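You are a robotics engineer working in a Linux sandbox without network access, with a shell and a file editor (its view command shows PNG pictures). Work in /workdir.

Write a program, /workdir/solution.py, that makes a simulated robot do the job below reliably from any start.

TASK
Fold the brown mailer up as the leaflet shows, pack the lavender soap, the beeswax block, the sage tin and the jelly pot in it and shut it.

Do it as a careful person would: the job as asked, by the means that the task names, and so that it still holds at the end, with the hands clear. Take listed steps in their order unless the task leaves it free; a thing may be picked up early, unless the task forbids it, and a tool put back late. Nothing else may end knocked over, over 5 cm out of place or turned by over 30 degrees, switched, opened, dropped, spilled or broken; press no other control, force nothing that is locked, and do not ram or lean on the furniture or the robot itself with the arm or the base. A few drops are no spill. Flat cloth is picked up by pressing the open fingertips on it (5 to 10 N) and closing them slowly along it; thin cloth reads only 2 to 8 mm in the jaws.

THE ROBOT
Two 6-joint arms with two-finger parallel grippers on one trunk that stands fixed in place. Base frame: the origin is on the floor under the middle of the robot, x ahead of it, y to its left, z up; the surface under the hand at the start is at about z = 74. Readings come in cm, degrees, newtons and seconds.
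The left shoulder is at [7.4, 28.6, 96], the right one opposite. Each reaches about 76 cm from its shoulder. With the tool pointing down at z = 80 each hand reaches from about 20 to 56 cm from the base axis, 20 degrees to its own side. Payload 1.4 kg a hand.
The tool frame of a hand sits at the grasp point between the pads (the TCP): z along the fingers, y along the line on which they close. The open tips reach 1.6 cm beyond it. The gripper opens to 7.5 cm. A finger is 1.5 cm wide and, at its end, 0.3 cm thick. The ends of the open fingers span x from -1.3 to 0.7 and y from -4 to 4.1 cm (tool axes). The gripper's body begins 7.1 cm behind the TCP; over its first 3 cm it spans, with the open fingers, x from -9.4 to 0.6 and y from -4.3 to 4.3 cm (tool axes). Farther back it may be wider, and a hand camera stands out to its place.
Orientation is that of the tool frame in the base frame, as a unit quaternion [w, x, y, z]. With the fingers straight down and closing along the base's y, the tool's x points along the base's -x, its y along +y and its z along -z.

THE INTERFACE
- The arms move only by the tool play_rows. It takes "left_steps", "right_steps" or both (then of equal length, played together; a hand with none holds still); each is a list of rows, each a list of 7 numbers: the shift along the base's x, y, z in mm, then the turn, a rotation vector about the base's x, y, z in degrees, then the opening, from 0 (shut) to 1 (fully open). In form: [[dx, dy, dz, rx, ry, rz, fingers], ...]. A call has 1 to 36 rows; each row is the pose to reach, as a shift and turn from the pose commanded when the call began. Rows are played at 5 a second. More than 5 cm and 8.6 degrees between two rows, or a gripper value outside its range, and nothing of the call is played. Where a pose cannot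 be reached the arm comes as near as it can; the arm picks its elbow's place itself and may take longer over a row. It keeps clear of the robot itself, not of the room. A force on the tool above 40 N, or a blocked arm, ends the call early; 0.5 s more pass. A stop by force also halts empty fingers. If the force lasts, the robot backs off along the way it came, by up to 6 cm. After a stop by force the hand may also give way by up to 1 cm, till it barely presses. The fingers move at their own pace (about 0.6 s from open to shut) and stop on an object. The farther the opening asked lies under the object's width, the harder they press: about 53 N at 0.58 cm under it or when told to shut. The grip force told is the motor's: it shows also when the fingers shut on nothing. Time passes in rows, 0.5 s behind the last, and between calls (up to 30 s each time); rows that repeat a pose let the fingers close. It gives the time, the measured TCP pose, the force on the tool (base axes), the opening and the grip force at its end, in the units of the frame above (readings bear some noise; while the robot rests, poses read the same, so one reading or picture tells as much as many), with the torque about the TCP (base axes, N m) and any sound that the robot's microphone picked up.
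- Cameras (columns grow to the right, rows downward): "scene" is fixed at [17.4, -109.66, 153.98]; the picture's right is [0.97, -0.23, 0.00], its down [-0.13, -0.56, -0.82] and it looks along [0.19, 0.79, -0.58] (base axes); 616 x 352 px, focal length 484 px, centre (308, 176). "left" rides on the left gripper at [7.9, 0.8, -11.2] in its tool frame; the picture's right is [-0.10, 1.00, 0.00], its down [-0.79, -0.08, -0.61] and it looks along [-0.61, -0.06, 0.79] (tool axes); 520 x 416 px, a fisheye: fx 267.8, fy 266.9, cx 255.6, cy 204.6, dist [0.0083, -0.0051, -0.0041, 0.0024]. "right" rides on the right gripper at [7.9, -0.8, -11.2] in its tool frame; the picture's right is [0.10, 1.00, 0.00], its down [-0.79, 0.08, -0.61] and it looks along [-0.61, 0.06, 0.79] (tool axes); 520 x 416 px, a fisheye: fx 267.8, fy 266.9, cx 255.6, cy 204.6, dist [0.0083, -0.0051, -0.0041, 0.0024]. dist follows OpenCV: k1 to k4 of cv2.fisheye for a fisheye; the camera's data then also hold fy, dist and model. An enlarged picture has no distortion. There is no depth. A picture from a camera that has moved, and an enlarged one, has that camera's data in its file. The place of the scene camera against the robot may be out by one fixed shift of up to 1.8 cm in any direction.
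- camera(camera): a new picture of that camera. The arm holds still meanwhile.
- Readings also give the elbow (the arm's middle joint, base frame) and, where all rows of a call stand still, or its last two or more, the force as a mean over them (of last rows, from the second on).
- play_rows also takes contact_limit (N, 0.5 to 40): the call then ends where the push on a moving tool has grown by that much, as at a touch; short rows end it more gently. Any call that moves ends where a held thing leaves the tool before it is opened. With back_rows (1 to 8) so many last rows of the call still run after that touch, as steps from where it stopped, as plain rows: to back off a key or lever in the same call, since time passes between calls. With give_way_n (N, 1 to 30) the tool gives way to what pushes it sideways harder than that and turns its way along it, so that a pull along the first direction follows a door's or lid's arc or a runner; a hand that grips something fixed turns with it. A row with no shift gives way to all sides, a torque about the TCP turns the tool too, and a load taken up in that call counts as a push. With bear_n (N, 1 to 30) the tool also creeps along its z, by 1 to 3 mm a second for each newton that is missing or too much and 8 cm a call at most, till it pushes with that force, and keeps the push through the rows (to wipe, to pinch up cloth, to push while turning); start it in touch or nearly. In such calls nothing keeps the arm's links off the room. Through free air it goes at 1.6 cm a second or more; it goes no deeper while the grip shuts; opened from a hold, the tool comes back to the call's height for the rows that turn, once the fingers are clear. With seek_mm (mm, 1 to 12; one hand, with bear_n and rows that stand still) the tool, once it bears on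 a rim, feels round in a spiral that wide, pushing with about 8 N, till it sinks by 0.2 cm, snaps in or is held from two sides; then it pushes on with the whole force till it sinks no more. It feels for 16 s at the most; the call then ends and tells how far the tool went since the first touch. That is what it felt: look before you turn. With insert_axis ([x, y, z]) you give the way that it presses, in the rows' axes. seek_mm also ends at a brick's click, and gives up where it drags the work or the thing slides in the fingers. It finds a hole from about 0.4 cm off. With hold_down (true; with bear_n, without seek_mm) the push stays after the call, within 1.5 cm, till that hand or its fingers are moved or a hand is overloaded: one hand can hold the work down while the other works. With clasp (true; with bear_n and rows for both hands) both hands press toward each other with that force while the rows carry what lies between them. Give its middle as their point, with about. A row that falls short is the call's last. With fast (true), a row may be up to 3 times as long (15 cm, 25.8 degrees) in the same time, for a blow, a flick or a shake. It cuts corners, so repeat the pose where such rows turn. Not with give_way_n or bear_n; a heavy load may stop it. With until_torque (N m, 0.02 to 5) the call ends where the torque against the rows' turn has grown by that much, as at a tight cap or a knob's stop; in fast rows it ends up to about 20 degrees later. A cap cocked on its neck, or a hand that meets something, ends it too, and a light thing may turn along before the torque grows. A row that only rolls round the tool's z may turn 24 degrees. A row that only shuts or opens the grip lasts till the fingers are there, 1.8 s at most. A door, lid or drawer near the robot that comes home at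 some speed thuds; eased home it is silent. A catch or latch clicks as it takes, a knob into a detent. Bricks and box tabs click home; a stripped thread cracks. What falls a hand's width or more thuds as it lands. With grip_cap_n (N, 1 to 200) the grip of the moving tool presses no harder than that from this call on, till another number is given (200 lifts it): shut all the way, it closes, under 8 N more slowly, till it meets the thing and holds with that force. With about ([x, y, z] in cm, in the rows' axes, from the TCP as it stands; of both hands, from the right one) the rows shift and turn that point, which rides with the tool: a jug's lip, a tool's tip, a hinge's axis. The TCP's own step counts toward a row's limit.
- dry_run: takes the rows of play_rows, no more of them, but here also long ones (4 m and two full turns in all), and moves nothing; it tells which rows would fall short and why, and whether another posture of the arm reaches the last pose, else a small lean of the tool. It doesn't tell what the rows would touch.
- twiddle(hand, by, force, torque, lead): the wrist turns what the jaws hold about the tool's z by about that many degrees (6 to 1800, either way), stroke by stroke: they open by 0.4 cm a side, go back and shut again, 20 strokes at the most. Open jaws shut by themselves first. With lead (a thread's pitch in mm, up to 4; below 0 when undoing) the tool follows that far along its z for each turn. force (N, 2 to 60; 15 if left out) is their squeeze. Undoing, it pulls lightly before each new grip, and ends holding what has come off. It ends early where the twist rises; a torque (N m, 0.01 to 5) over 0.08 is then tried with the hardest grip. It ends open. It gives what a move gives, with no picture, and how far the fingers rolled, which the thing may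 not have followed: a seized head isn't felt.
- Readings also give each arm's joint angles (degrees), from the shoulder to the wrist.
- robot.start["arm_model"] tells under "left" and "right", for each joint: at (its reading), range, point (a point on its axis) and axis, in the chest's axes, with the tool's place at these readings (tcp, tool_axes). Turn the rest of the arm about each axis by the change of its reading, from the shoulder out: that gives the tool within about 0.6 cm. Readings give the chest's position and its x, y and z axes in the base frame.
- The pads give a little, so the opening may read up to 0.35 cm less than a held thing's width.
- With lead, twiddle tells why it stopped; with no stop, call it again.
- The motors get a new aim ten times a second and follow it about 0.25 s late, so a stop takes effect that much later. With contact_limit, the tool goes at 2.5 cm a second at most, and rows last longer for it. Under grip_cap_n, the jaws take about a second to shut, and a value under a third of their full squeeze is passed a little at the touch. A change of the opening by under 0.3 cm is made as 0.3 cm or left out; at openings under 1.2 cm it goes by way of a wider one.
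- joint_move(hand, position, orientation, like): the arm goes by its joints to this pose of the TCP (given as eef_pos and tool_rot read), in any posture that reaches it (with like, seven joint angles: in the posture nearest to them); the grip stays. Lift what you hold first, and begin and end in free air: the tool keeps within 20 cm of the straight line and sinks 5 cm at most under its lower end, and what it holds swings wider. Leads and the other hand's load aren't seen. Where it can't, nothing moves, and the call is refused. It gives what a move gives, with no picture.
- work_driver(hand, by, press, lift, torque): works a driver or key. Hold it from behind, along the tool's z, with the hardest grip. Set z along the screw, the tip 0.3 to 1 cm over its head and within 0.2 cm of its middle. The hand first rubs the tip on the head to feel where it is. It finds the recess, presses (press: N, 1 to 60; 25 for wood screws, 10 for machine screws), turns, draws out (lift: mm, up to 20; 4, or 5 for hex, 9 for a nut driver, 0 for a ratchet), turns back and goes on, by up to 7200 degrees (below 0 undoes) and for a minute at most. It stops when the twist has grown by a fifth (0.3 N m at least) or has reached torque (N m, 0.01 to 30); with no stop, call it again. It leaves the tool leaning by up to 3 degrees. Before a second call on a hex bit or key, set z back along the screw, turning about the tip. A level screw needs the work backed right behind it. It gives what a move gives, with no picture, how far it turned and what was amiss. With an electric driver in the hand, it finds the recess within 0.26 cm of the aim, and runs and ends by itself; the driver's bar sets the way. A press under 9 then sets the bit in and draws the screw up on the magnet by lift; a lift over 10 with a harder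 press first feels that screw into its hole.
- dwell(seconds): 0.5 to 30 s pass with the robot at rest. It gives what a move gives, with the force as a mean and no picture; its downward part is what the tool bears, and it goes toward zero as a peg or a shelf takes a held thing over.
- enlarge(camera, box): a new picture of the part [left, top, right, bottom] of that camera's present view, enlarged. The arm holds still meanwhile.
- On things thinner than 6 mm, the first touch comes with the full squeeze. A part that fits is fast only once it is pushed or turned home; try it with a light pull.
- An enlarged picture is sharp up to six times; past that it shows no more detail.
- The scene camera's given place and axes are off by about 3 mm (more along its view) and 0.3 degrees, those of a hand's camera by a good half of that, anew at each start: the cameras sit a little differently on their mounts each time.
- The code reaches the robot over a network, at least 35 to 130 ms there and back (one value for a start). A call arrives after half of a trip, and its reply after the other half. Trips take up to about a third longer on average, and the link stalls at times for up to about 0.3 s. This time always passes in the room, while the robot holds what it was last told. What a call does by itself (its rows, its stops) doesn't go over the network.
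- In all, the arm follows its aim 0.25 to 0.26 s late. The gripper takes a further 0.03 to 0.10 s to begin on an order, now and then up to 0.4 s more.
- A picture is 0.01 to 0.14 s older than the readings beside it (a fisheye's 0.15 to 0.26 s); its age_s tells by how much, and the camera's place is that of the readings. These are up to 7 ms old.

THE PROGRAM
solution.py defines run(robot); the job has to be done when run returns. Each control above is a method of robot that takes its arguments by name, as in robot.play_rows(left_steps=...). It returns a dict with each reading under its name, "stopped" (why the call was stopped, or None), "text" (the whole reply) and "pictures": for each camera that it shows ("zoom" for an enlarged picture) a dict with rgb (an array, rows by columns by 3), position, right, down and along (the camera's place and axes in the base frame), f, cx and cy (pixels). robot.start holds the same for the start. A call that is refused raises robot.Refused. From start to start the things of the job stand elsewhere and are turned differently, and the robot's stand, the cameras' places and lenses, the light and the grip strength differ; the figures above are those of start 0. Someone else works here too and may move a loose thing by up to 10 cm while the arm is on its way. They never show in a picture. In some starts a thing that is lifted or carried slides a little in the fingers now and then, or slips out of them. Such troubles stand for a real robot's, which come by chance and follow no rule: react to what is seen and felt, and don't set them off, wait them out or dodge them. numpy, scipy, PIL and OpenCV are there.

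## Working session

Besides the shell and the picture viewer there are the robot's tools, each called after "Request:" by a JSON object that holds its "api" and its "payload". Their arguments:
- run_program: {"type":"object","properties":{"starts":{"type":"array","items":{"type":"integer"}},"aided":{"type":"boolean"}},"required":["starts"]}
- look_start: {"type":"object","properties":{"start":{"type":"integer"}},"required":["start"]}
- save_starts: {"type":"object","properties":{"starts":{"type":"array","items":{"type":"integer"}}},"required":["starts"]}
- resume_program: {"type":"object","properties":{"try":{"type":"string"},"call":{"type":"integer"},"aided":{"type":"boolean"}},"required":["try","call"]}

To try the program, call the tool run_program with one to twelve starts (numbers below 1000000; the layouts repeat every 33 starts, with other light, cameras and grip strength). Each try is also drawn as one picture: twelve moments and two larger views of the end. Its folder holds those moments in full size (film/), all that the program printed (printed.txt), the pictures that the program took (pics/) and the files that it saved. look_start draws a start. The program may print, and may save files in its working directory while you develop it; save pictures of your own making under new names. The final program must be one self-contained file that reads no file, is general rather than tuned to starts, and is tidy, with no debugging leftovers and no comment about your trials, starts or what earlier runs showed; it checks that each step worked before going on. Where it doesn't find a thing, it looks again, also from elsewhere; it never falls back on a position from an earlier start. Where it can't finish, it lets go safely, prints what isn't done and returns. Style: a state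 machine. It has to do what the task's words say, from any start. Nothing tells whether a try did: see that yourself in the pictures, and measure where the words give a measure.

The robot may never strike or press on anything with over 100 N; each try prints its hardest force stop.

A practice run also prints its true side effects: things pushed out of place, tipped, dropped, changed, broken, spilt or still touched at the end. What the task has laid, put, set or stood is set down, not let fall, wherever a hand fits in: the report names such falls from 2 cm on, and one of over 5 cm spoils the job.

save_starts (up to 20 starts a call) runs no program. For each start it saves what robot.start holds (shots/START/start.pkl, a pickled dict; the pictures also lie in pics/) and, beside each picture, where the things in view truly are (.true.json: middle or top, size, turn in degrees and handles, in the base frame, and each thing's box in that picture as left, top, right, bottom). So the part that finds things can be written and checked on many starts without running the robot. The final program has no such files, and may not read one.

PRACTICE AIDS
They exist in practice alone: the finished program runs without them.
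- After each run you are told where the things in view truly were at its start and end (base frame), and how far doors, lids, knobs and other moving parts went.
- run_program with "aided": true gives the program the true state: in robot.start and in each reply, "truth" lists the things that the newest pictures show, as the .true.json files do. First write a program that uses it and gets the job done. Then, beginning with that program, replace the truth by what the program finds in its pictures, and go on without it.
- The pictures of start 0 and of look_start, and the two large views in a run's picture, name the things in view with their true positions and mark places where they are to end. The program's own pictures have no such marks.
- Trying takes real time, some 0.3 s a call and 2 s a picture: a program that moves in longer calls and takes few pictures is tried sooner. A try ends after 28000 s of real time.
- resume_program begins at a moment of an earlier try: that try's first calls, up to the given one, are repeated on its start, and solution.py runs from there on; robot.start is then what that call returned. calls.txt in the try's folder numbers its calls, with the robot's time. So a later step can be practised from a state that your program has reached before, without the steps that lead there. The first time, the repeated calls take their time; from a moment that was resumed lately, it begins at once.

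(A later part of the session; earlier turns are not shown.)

View /workdir/dev/m.png

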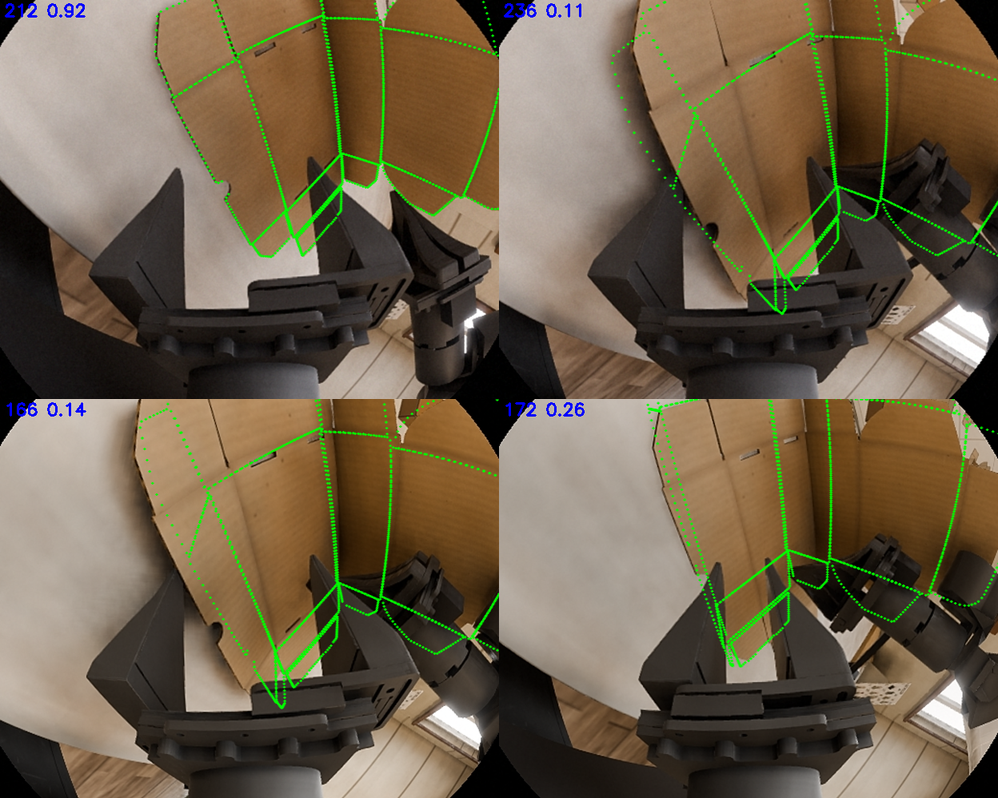

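```bash
cd /workdir/dev; wc -l src/*
```

```text
   193 src/a_geom.py
    94 src/b_kin.py
   228 src/c_fit.py
   241 src/d_world.py
   229 src/e_body.py
   320 src/f_plan.py
   139 src/g_things.py
   190 src/h_look.py
   308 src/i_hands.py
   410 src/j_fold.py
   118 src/k_pack.py
   303 src/l_job.py
  2773 total
```

```bash
cd /workdir/dev; cat src/j_fold.py
```

```text
# ---------------------------------------------------------------- the folds of the mailer

BENCH, FAR_BENCH = flat_pose(40.7, 0, 0), flat_pose(43.5, 0, 0)
EAR_FLICK, FLAP_FLICK = ((8.9, 15.2), 32, 40), ((-0.5, 22.87), 8, 76)
BITE = np.array([28.5, 0, 0])
STRADDLES = [(v, tilt, back) for v in (0, 1.5) for tilt in (0, -10) for back in (1, -1)]


def flap_of(side):
    return [name + SUFFIX[side] for name in ('outer', 'top', 'inner')]


def rocked(degrees):
    """The motion of the mailer as it rocks back on the crease of its back wall."""
    return about((FLOOR_HALF[0], 0, 0), Y, degrees)


def scooping(side, tip, lean=43, width=OPEN, push=(0, 0, 0)):
    """The lower of a hand's open fingers before the front wall, with its tip at (x, z)."""
    s = SIGN[side]
    return Way(pad((tip[0], 6.5 * s, tip[1]), leaning(-15 * s, lean), heading(75 * s), X, width), width, push)


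class Folder(Hands):
    """The ways in which the hands get at each fold."""

    # card that lies flat on the table

    def plan_flick(self, side, names, edge, first, to):
        """An open finger lifts the last of these panels twice: a little by friction on its cut edge, then from under that edge."""
        crease, inwards = names[0], -SIGN[side] * Y
        stances = [(ahead, back) for ahead in (0, 8, 16, 24) for back in (-1, 1)]

        def station(lean, angle, load, thrust, shift=0):
            folds = {**dict.fromkeys(names, 9 * load), crease: angle}
            angles = {**self.belief.angles, **folds}
            tip, normal = spot_on(angles, names[-1], (edge[0], SIGN[side] * edge[1]))
            along = panel_poses(angles)[names[-1]][:3, :3] @ inwards
            lift = (load * MOMENT[crease[:-1]] - thrust * lever(angles, crease, tip, along)) / lever(angles, crease, tip, normal)
            tip = tip + 0.05 * normal + np.interp(angle, (20, 60), (0, 1.2)) * along + shift
            poses = [pad(tip, slanting(ahead, lean * inwards[1]), back * X, inwards, 3.0) for ahead, back in stances]
            return Station(poses, 3.0, thrust * along + lift * normal, folds, names, np.array([(ahead / 20) ** 2 for ahead, _ in stances]))

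        off, ajar, rest = 1.2 * Z - 0.9 * inwards, rest_of(first) + 2, 0.85 * rest_of(to)
        rubbing = [(0, 0, 0, off), (0, 0, 5), (first / 2, first / (first + 6), 5), (first, 1, 4.5), (ajar, 0.1, 3), (ajar, 0, 0, -inwards)]
        lifting = ([(0, 0, 0, off), (0, 0, 3.5), (4, 0.6, 3.5)] + [(a, 1, 3) for a in stages(12, to, 15)]
                   + [((to + rest) / 2, 0.5, 2), (rest, 0, 0), (rest, 0, 0, -2.5 * inwards)])
        return self.plan_rigid(side, [station(6.5, *mark) for mark in rubbing] + [station(25, *mark) for mark in lifting])

    def seat(self, side, way):
        """Sets a fingertip on the table beside a cut edge and slides it against that."""
        inwards = -SIGN[side] * Y
        beside = shifted(way.T, -0.9 * inwards)
        self.go({side: [shifted(beside, -0.5 * Z), Way(beside, None, -6 * Z)]}, speed=0.5)
        self.felt(side, TABLE)
        self.go({side: [Way(way.T, None, way.push + 3 * inwards - 6 * Z), Way(way.T, None, way.push - 5 * Z)]}, speed=0.5, leading=0)

    def flick(self, side, names, edge, first, to):
        course = self.prepare([(partial(self.plan_flick, side, names, edge, first, to), FLOOR_SPOTS)], 28)
        self.seat(side, course.ways[1])
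        self.shove(side, course.ways[2:4], speed=0.8)
        self.robot.dwell(seconds=8)
        self.shove(side, course.ways[4:7], speed=0.6)
        self.seat(side, course.ways[7])
        self.shove(side, course.ways[8:], speed=0.9)
        self.belief.expect(names[0], self.creased(names[0], to), 9)
        self.belief.loosen(names[1:], 2.5)
        self.belief.nudged(0.3, 1)

    def plan_pry(self, side):
        """The lower of the open fingers slides in under the raised back ear and on under the back wall, and lifts that by its edge."""
        s = SIGN[side]
        stances = [(lean, yaw, roll) for lean in (64, 60) for yaw in (8, 15, 22, 29, 36) for roll in (0.75, 0.5, 0.25, 0)]
        dislike = np.array([(64 - lean) / 20 + ((yaw - 15) / 20) ** 2 + (0.75 - roll) ** 2 for lean, yaw, roll in stances])
        spare = ('back', 'lid', 'backear' + SUFFIX[side], 'wing' + SUFFIX[side])

        def station(v, z, angle=0, force=0):
            tip, wall, poses = np.array([11.1, v * s, z]), panel_poses({'back': angle})['back'], []
            for lean, yaw, roll in stances:
                along = leaning(-90 * s, lean) + np.tan(np.radians(yaw)) * X
                edge = tip + along * (9.5 - v) * s / along[1]
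                T = about(edge, -Y, roll * angle) @ pad(tip, along, -X, Z, 5.0)
                poses.append(shifted(T, apply(wall, edge * (1, 1, 0)) - edge + z * Z) if angle else T)
            return Station(poses, 5.0, force * (wall[:3, 2] - 0.25 * s * Y), {'back': angle}, spare, dislike)

        sliding = (18, 3), (16.5, 0.7), (15.3, 0.2), (14, 0.2), (11, 0.4), (9.8, 0.7), (6.6, 0.7)
        lifting = (7, 1.0, 25, 6), (7, 1.5 + min(self.attempts['back'] / 2, 1), 40, 7)
        leaving = (7.5, 0.3, 22), (12, 2), (17.5, 2)
        return self.plan_rigid(side, [station(*mark) for mark in sliding + lifting + leaving])

    def pry(self, side):
        far_ear = [(u, -v * SIGN[side], CARD) for u in (8.5, 10) for v in (11, 12.5)]
        course = self.prepare([(partial(self.plan_pry, side), far_ear)])
        self.go({side: course.ways[1]}, speed=1.2)
        self.settle([side])
        self.watch(side)
        self.busy.add(side)
        self.go({side: course.ways[2:7]}, speed=0.6)
        self.go({side: self.here(side)}, leading=0)
        self.belief.loosen(['backear' + SUFFIX[side]], 8)
        self.belief.nudged(0.5, 2)
        self.hold(self.plan_hold(course, FLOOR_SPOTS, 28), 28, lying=False)
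        self.belief.expect('back', self.creased('back', 42), 8)
        extra = 1.0
        for way in course.ways[7:9]:
            for _ in range(3):
                self.shove(side, [Way(way.T, None, extra * way.push)], speed=0.7)
                lag = apply(way.T, TIP * Z)[2] - self.tip(side)[2]
                extra = np.clip(extra + 0.35 * lag, 0.3, 1.6)
                if lag < 0.35:
                    break
        self.robot.dwell(seconds=5)
        self.shove(side, course.ways[9:])
        self.busy.discard(side)
        self.attempts['back'] += 1
        self.belief.nudged(0.7, 3)

    def plan_haul(self, side, places):
        s, steps = SIGN[side], [{}] * len(places)
        if side in self.locked:
            return self.plan_twist(side, 'outer' + SUFFIX[side], [(u, 15.2 * s) for u in (-2, 0)], s * np.arange(270, 320, 7), steps, places)
        return self.plan_twist(side, 'wing' + SUFFIX[side], [(19.8, 12.4 * s), (17.8, 12.2 * s)], s * np.arange(200, 290, 7), steps, places)

    def haul(self, goal):
        """Pinches a wing of the raised lid, or a finished side wall, and takes the mailer to a place on the table."""
        self.let_go()
        places = [blend(self.belief.box, goal, s) for s in (0.33, 0.67, 1)]
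        course = min((self.plan_haul(side, places) for side in SIDES), key=lambda course: course.cost)
        side = course.side
        self.retire(OTHER[side])
        self.approach(course)
        self.seize(course)
        T = self.here(side)
        self.move({side: [shifted(place @ T, 0.5 * Z) for place in [self.belief.box] + places] + [goal @ T]}, speed=1.2)
        self.settle([side], 0.3)
        self.belief.box = goal
        self.belief.forget_place(1.0, 3.0)
        self.belief.loosen(['back', course.panel], 2.5)
        self.release(side)
        self.watch(side)
        self.inspect(side, 'back')

    def drape_front(self, side):
        """The other hand lifts the mailer by a wing, and lowers its front wall on the finger that this one slips under it."""
        other, box = OTHER[side], self.belief.box
        tilt = np.clip(self.belief.angles['back'] - 77, 0, 12)
        low = rocked(tilt)
        high = shifted(low, (5.2 + 18.5 * np.sin(np.radians(15 - tilt))) * Z)
        course = self.plan_haul(other, [box @ high, box @ low])
        self.approach(course)
        self.seize(course)
        T = self.here(other)
        self.go({other: high @ T}, speed=1.0)
        self.go({side: scooping(side, (-9.2, 1.5))}, speed=0.8)
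        self.settle([side], 0.2, 2)
        self.go({other: low @ T}, speed=0.8)
        self.release(other, 10)
        self.belief.loosen(['back', course.panel], 7)

    def scoop_front(self, side):
        """A finger gets under the front wall and, as the other hand presses the floor down, raises it."""
        s, other = SIGN[side], OTHER[side]

        def raising(angle):
            point, towards = spot_on({'front': angle}, 'front', (-11.15, 0))
            if angle < 47:
                point = spot_on({'front': angle}, 'front', (-12.38, 0))[0] + np.interp(angle, (20, 47), (3, 1.23)) * leaning(0, 43)
                towards = unit(towards + 0.4 * X)
            return scooping(side, point[::2], np.interp(angle, (60, 140), (43, 48)), np.interp(angle, (25, 50), (6, 2.4)),
                            self.spring('front', angle) / 4.7 * towards)

        self.let_go()
        self.arrive(side, scooping(side, (-15.5, 3.5), 40))
        self.go({side: scooping(side, (-15, 1.5), 40)}, speed=1.0)
        self.busy.add(side)
        if self.belief.angles['front'] < 24:
            self.drape_front(side)
        T = hand((0.8, -3.8 * s, CARD + 0.25), slanting(3, 21 * s), heading(-110 * s))
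        self.cloud = np.vstack([self.cloud] + [self.mailer(spare=['floor'], place=self.belief.box @ rocked(tilt)) for tilt in (8, 16, 24)])
        self.belief.expect('front', 45, 12)
        self.bring(other, Way(shifted(T, 4 * Z), 0))
        self.mind()
        self.settle([other], 0.3)
        self.go({other: T}, speed=0.7)
        self.go({other: Way(T, None, -12 * Z)}, speed=0.7)
        self.bear_down(other, 28)
        self.belief.nudged(1.0, 4)
        self.glance(side)
        self.shove(side, [scooping(side, (-9.2, 1.5))] + [raising(a) for a in (40, 50, 60, 75, 90, 105, 115, 125)], speed=0.8)
        self.robot.dwell(seconds=5)
        self.shove(side, [raising(a) for a in (105, 85, 70, 55)])
        self.reach_for(side, shifted(self.meant(side), (-2.5, 0, 3)))
        self.busy.discard(side)
        self.belief.expect('front', self.creased('front', 115), 12)
        self.belief.nudged(1.3, 6)
        self.let_go()

    # the side walls

    def rolling(self, side, raised, rolled, force, reach=4.3, slack=0.0):
        """The inner finger on a side flap that is raised and rolled by these angles."""
        s, (outer, top, inner) = SIGN[side], flap_of(side)
        folds = {outer: raised, top: min(0.75 * rolled, 90), inner: rolled - min(0.75 * rolled, 90)}
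        lean = np.interp(raised + rolled, (40, 106, 178), (35, 28, 0)) if rolled < 85 else 1.3 * (90 - raised)
        width = (np.interp(rolled, (55, 72, 88, 105, 120, 180), (0, 3, 6.8, 6.2, 5.1, 0.9)) + slack) * (max(raised, rolled) > 85)
        T = panel_poses(folds)[inner]
        push = force * (T[:3, 2] - s * T[:3, 1] * np.interp(raised + rolled, (150, 200), (0.4, 0)))
        if rolled >= 85 and raised < 90:
            push = force * panel_poses(folds)[outer][:3, 2]
        poses = [pad(apply(T, (u, s * (16.81 + reach), -0.15)) - s * slack / 2 * Y, slanting(ahead, -lean * s), -X, s * Y, min(width, OPEN))
                 for u in (-1.5, -0.5, 0.5) for ahead in (16, 22, 28, 34, 40)]
        return Station(poses, min(width, OPEN), push, folds, (outer, top, inner, 'frontear' + SUFFIX[side], 'backear' + SUFFIX[side]))

    def plan_roll(self, side):
        """The inner finger leads the flap over the ears; the outer one then comes down outside, and the two squeeze."""
        raised, top, inner = (self.belief.angles[name] for name in flap_of(side))
        rolled = np.clip(top + inner, 4, 165)
        if rolled < 85:
            stations = [self.rolling(side, raised - 14, rolled, 0, reach=8), self.rolling(side, raised - 8, rolled, 0)]
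        else:
            stations = [self.rolling(side, raised, rolled, 0, slack=1.5) for _ in range(2)]
            stations[0].poses = drawn_back(stations[0].poses, 7.0)
        stations += [self.rolling(side, (raised + 85) / 2, rolled + 4, 1.5), self.rolling(side, 88, rolled + 14, 3)]
        stations += [self.rolling(side, 90, a, np.interp(a, (35, 80, 105, 150, 180), (4, 5, 4, 4, 0)))
                     for a in (35, 55, 72, 88, 105, 120, 135, 150, 165, 180) if a > rolled + 14]
        return self.plan_rigid(side, stations)

    def roll(self, side):
        """Rolls a side wall over the ears, squeezes it and drags its tabs down till they click."""
        course = self.prepare([(partial(self.plan_roll, side), spots) for spots in (self.side_spots(OTHER[side]), FLOOR_SPOTS)])
        clicks = self.clicks
        self.shove(side, course.ways[1:], speed=0.8)
        self.busy.add(side)
        self.grip(side, 0)
        for push in (0, 12, 18, 24):
            if self.clicks == clicks:
                self.go({side: Way(course.ways[-1].T, 0, -push * Z)}, speed=0.8, hold=5, grip_cap_n=9)
        self.go({side: course.ways[-1].T})
        self.grip(side, 3.0)
        self.go({side: shifted(self.meant(side), 7.5 * Z)}, speed=1.5, grip_cap_n=200)
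        self.busy.discard(side)

    def sprang_open(self, side):
        """Looks whether a side wall has come unrolled."""
        outer, top, inner = flap_of(side)
        for name, angle, spread in ((outer, 48, 6), (top, 30, 2), (inner, 35, 25)):
            self.belief.expect(name, angle, spread)
        return self.inspect(side, outer) < 75

    def press_home(self, side):
        """Presses on the top of a rolled wall."""
        for name in flap_of(side):
            self.belief.expect(name, 90, 2.5)
        poses = touching(np.array([0.7, 9.35 * SIGN[side], 6.7]), -Z, UPRIGHT)
        course = self.plan_rigid(side, [Station(shifted(poses, 2 * Z), dislike=3 * (1 + poses[:, 2, 2])), Station(poses, push=-19 * Z)],
                                 others=self.balls(OTHER[side]))
        above, down = course.ways
        self.approach(course)
        self.go({side: [down.T, down]}, speed=0.7, hold=2)
        self.go({side: [down.T, above]})

    # the lid

    def turn_wing(self, side, to=120):
        """Pinches a wing of the lid and turns it in."""
        s, wing = SIGN[side], 'wing' + SUFFIX[side]
        first = self.belief.angles[wing]
        steps = [{wing: a} for a in stages(first, to, 30)[1:]] + [{wing: 0.6 * to}]
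        course = self.prepare([(partial(self.plan_twist, side, wing, [(20.3, 12.4 * s)], s * np.arange(220, 280, 10), steps),
                                self.side_spots(OTHER[side]))])
        self.seize(course)
        self.twist(course, [{wing: a} for a in stages(first, to, 12)])
        self.robot.dwell(seconds=5)
        self.twist(course, [{wing: a} for a in stages(to, 0.6 * to, 12)])
        self.release(side)
        self.belief.expect(wing, self.creased(wing, to), 9)
        self.belief.nudged(0.3, 1)

    def plan_tuck(self, side, to):
        lid = 80 - self.belief.angles['back']
        steps = [{'lid': lid, 'tuck': a} for a in (to / 3, to * 2 / 3, to)] + [{'tuck': 0.55 * to}]
        course = self.plan_twist(side, 'tuck', [(27.6, 5.0 * SIGN[side])], SIGN[side] * np.arange(180, 260, 10), steps)
        course.lid, course.to = lid, to
        return course

    def turn_tuck(self):
        """Pinches the tuck flap and turns it towards the tray; gives the hand that did."""
        course = self.prepare([(partial(self.plan_tuck, side, to), self.side_spots(OTHER[side])) for to in (90, 80) for side in self.free_first()])
        first, lid, to = self.belief.angles, course.lid, course.to
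        self.seize(course)
        self.twist(course, [{'lid': first['lid'] + min(2 * s, 1) * (lid - first['lid']), 'tuck': first['tuck'] + s * (to - first['tuck'])}
                            for s in np.linspace(0, 1, 8)])
        self.robot.dwell(seconds=15)
        self.twist(course, [{'lid': lid, 'tuck': 0.8 * to}, {'tuck': 0.55 * to}])
        self.release(course.side)
        self.belief.expect('tuck', self.creased('tuck', to, True), 6)
        self.belief.loosen(['lid'], 3)
        return course.side

    def plan_reopen(self, side):
        def station(lid, force=0.0, off=0.0):
            angles = {**self.belief.angles, 'lid': lid}
            edge = spot_on(angles, 'tuck', (29.85, 2 * SIGN[side]))[0]
            poses = touching(edge - off * X, X, UPRIGHT) @ pose(p=1.5 * Z)
            return Station(poses, 0, force * X, {'lid': lid}, ['tuck'], 4 * (UPRIGHT[:, 0, 2] - 0.55) ** 2 + UPRIGHT[:, 0, 0] ** 2)

        lid = self.belief.angles['lid']
        return self.plan_rigid(side, [station(lid, off=2.5)] + [station(a, 2.5) for a in stages(lid, -28, 15)] + [station(5, off=2.5)])

    def reopen(self):
        """Pushes a lid that hangs over the tray back by the edge of its tuck flap; gives the hand that did."""
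        course = self.prepare([(partial(self.plan_reopen, side), self.side_spots(OTHER[side])) for side in self.free_first()])
        self.shove(course.side, course.ways[1:-1])
        self.robot.dwell(seconds=10)
        self.shove(course.side, course.ways[-1:])
        self.belief.expect('lid', 0, 9)
        return course.side

    def straddling(self, side, lid, tuck, gape=0.0, bite=BITE):
        """Open fingers across the ridge between lid and tuck flap: one at a point of the flap, the other gape cm above the lid."""
        folds = {'lid': lid, 'tuck': tuck}
        angles = {**self.belief.angles, **folds}
        low, (high, downwards) = apply(panel_poses(angles)['tuck'], bite), spot_on(angles, 'lid', (20.5, 0))
        levers = np.array([[lever(angles, crease, low, axis) for axis in (X, Z)] for crease in folds])
        push = np.linalg.solve(levers, [self.spring(crease, angle) for crease, angle in folds.items()]) @ (X, Z)
        if gape < 0.5:
            push = 2.6 * downwards + np.interp(lid, (35, 65), (4.5, 3)) * np.cross(downwards, Y)
        lean = max(lid + tuck / 2 - 92, np.interp(tuck, (50, 116), (20, 1)))
        width = min(((low - high) @ downwards + gape) / (turn(Y, -lean)[:, 0] @ -downwards), OPEN)
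        poses = [pad(low + v * SIGN[side] * Y, turn(Y, -lean) @ turn(X, tilt * SIGN[side]) @ -Z, back * Y, X, width) for v, tilt, back in STRADDLES]
        return Station(poses, width, push, folds, ('lid', 'tuck'))

    def lid_pressing(self, side, lid, lean, width, force):
        folds = {'lid': lid, 'tuck': 180 - lid}
        high = spot_on({**self.belief.angles, **folds}, 'lid', (20.7, 0))[0]
        poses = [pad(high + v * SIGN[side] * Y, turn(Y, -lean) @ turn(X, tilt * SIGN[side]) @ -Z, back * Y, -X, width) for v, tilt, back in STRADDLES]
        return Station(poses, width, -force * Z, folds, ('lid', 'tuck'))

    def plan_shut(self, side):
        lid, tuck = self.belief.angles['lid'], self.belief.angles['tuck']
        marks = [(lid + s ** 0.7 * (25 - lid), tuck + s * (114 - tuck), 1.5 - 0.9 * s ** 4) for s in np.linspace(0.2, 1, 5)]
        marks += [(a, 117, 0) for a in (29, 38, 46, 53, 59, 65, 71)]
        before = [self.straddling(side, lid, tuck, 1.5) for _ in range(2)]
        for station, off in zip(before, (4.0, 0.8)):
            station.poses, station.push = shifted(station.poses, off * Z), 0 * Z
        pressing = [self.lid_pressing(side, *mark) for mark in ((77, 14, 5.7, 5), (84, 0, 6.3, 6), (92, 0, 6.3, 9), (72, 0, 6.3, 0))]
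        course = self.plan_rigid(side, before + [self.straddling(side, *mark) for mark in marks] + pressing)
        course.marks = marks
        return course

    def post_watcher(self, course):
        """The idle hand goes to where it sees the tuck flap from the front and the side."""
        side = OTHER[course.side]
        sight = unit([0.55, -0.65 * SIGN[side], -0.5])
        station = Station(viewing(np.array([-3, 2 * SIGN[side], 11]), 29), dislike=8 * (1 - ATTITUDES @ SIGHT @ sight))
        self.approach(self.plan_rigid(side, [station], others=self.swept(course), cloud=self.wake(course)))

    def steer(self, course, lid, tuck, gape):
        """Moves the straddling hand, with the card where it lies on the fingers, towards these folds; the other hand sees what came of it."""
        side, poses = course.side, panel_poses(self.belief.angles)
        low, high = sorted(apply(self.here(side), [(0, s * self.arms[side].width / 2, TIP) for s in (-1, 1)]), key=lambda tip: tip[0])
        bite = np.clip(apply(inverse(poses['tuck']), low), (26.9, 0, -0.6), (28.9, 0, 0.6)) if course.touching else BITE
        if not gape:
            course.lead = poses['lid'][:3, 2] * (poses['lid'][:3, 2] @ course.lead)
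            lid = min(lid, np.degrees(np.arccos((bite[0] - 24) / 12)))
            if course.touching == 2:
                gape = np.clip(-apply(inverse(poses['lid']), high)[2] - 0.1, -0.7, 0.4)
            course.touching = 2
        else:
            course.touching = 1
        way = self.straddling(side, lid, tuck, gape, bite).way(course.picks[0])
        self.shove(side, [Way(shifted(way.T, course.lead), way.grip, way.push)], speed=0.8)
        course.lead = np.clip(course.lead + 0.7 * (apply(way.T, TIP * Z) - self.tip(side)) * (1, 0, 1), -1.8, 1.8)
        self.belief.expect('lid', lid, 7)
        self.belief.expect('tuck', tuck, 9)
        self.belief.nudged(0.5, 1.5)
        self.digest(self.shoot(OTHER[side]))
        self.shoot(side)

    def shut_lid(self):
        """One open hand folds the tuck flap under, leads it in behind the front wall and presses the lid home."""
        self.let_go()
        course = min((self.plan_shut(side) for side in SIDES), key=lambda course: course.cost)
        side = course.side
        self.post_watcher(course)
        self.belief.loosen(['lid', 'tuck'], 2)
        self.approach(course)
        planned, course = course, self.plan_shut(side)
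        course.picks, course.lead, course.touching = planned.picks, 0 * Z, 0
        self.go({side: course.stations[1].way(course.picks[0])}, speed=1.2)
        self.settle([side], 0.25, 2)
        self.busy.add(side)
        for lid, tuck, gape in course.marks:
            for _ in range(3):
                self.steer(course, lid, tuck, gape)
                if tuck < 110 or lid > 62 or self.belief.angles['tuck'] > 109:
                    break
            else:
                raise Trouble('the tuck flap does not fold under')
        *pressing, above = [station.way(course.picks[0]) for station in course.stations[-4:]]
        self.shove(side, pressing, speed=0.6)
        self.robot.dwell(seconds=30)
        self.shove(side, [Way(pressing[-1].T), above], speed=0.6)
        self.busy.discard(side)
        self.belief.expect('tuck', 90, 2)
        self.belief.expect('lid', 90, 5)
        self.belief.nudged(1.0, 3)
        return side
```

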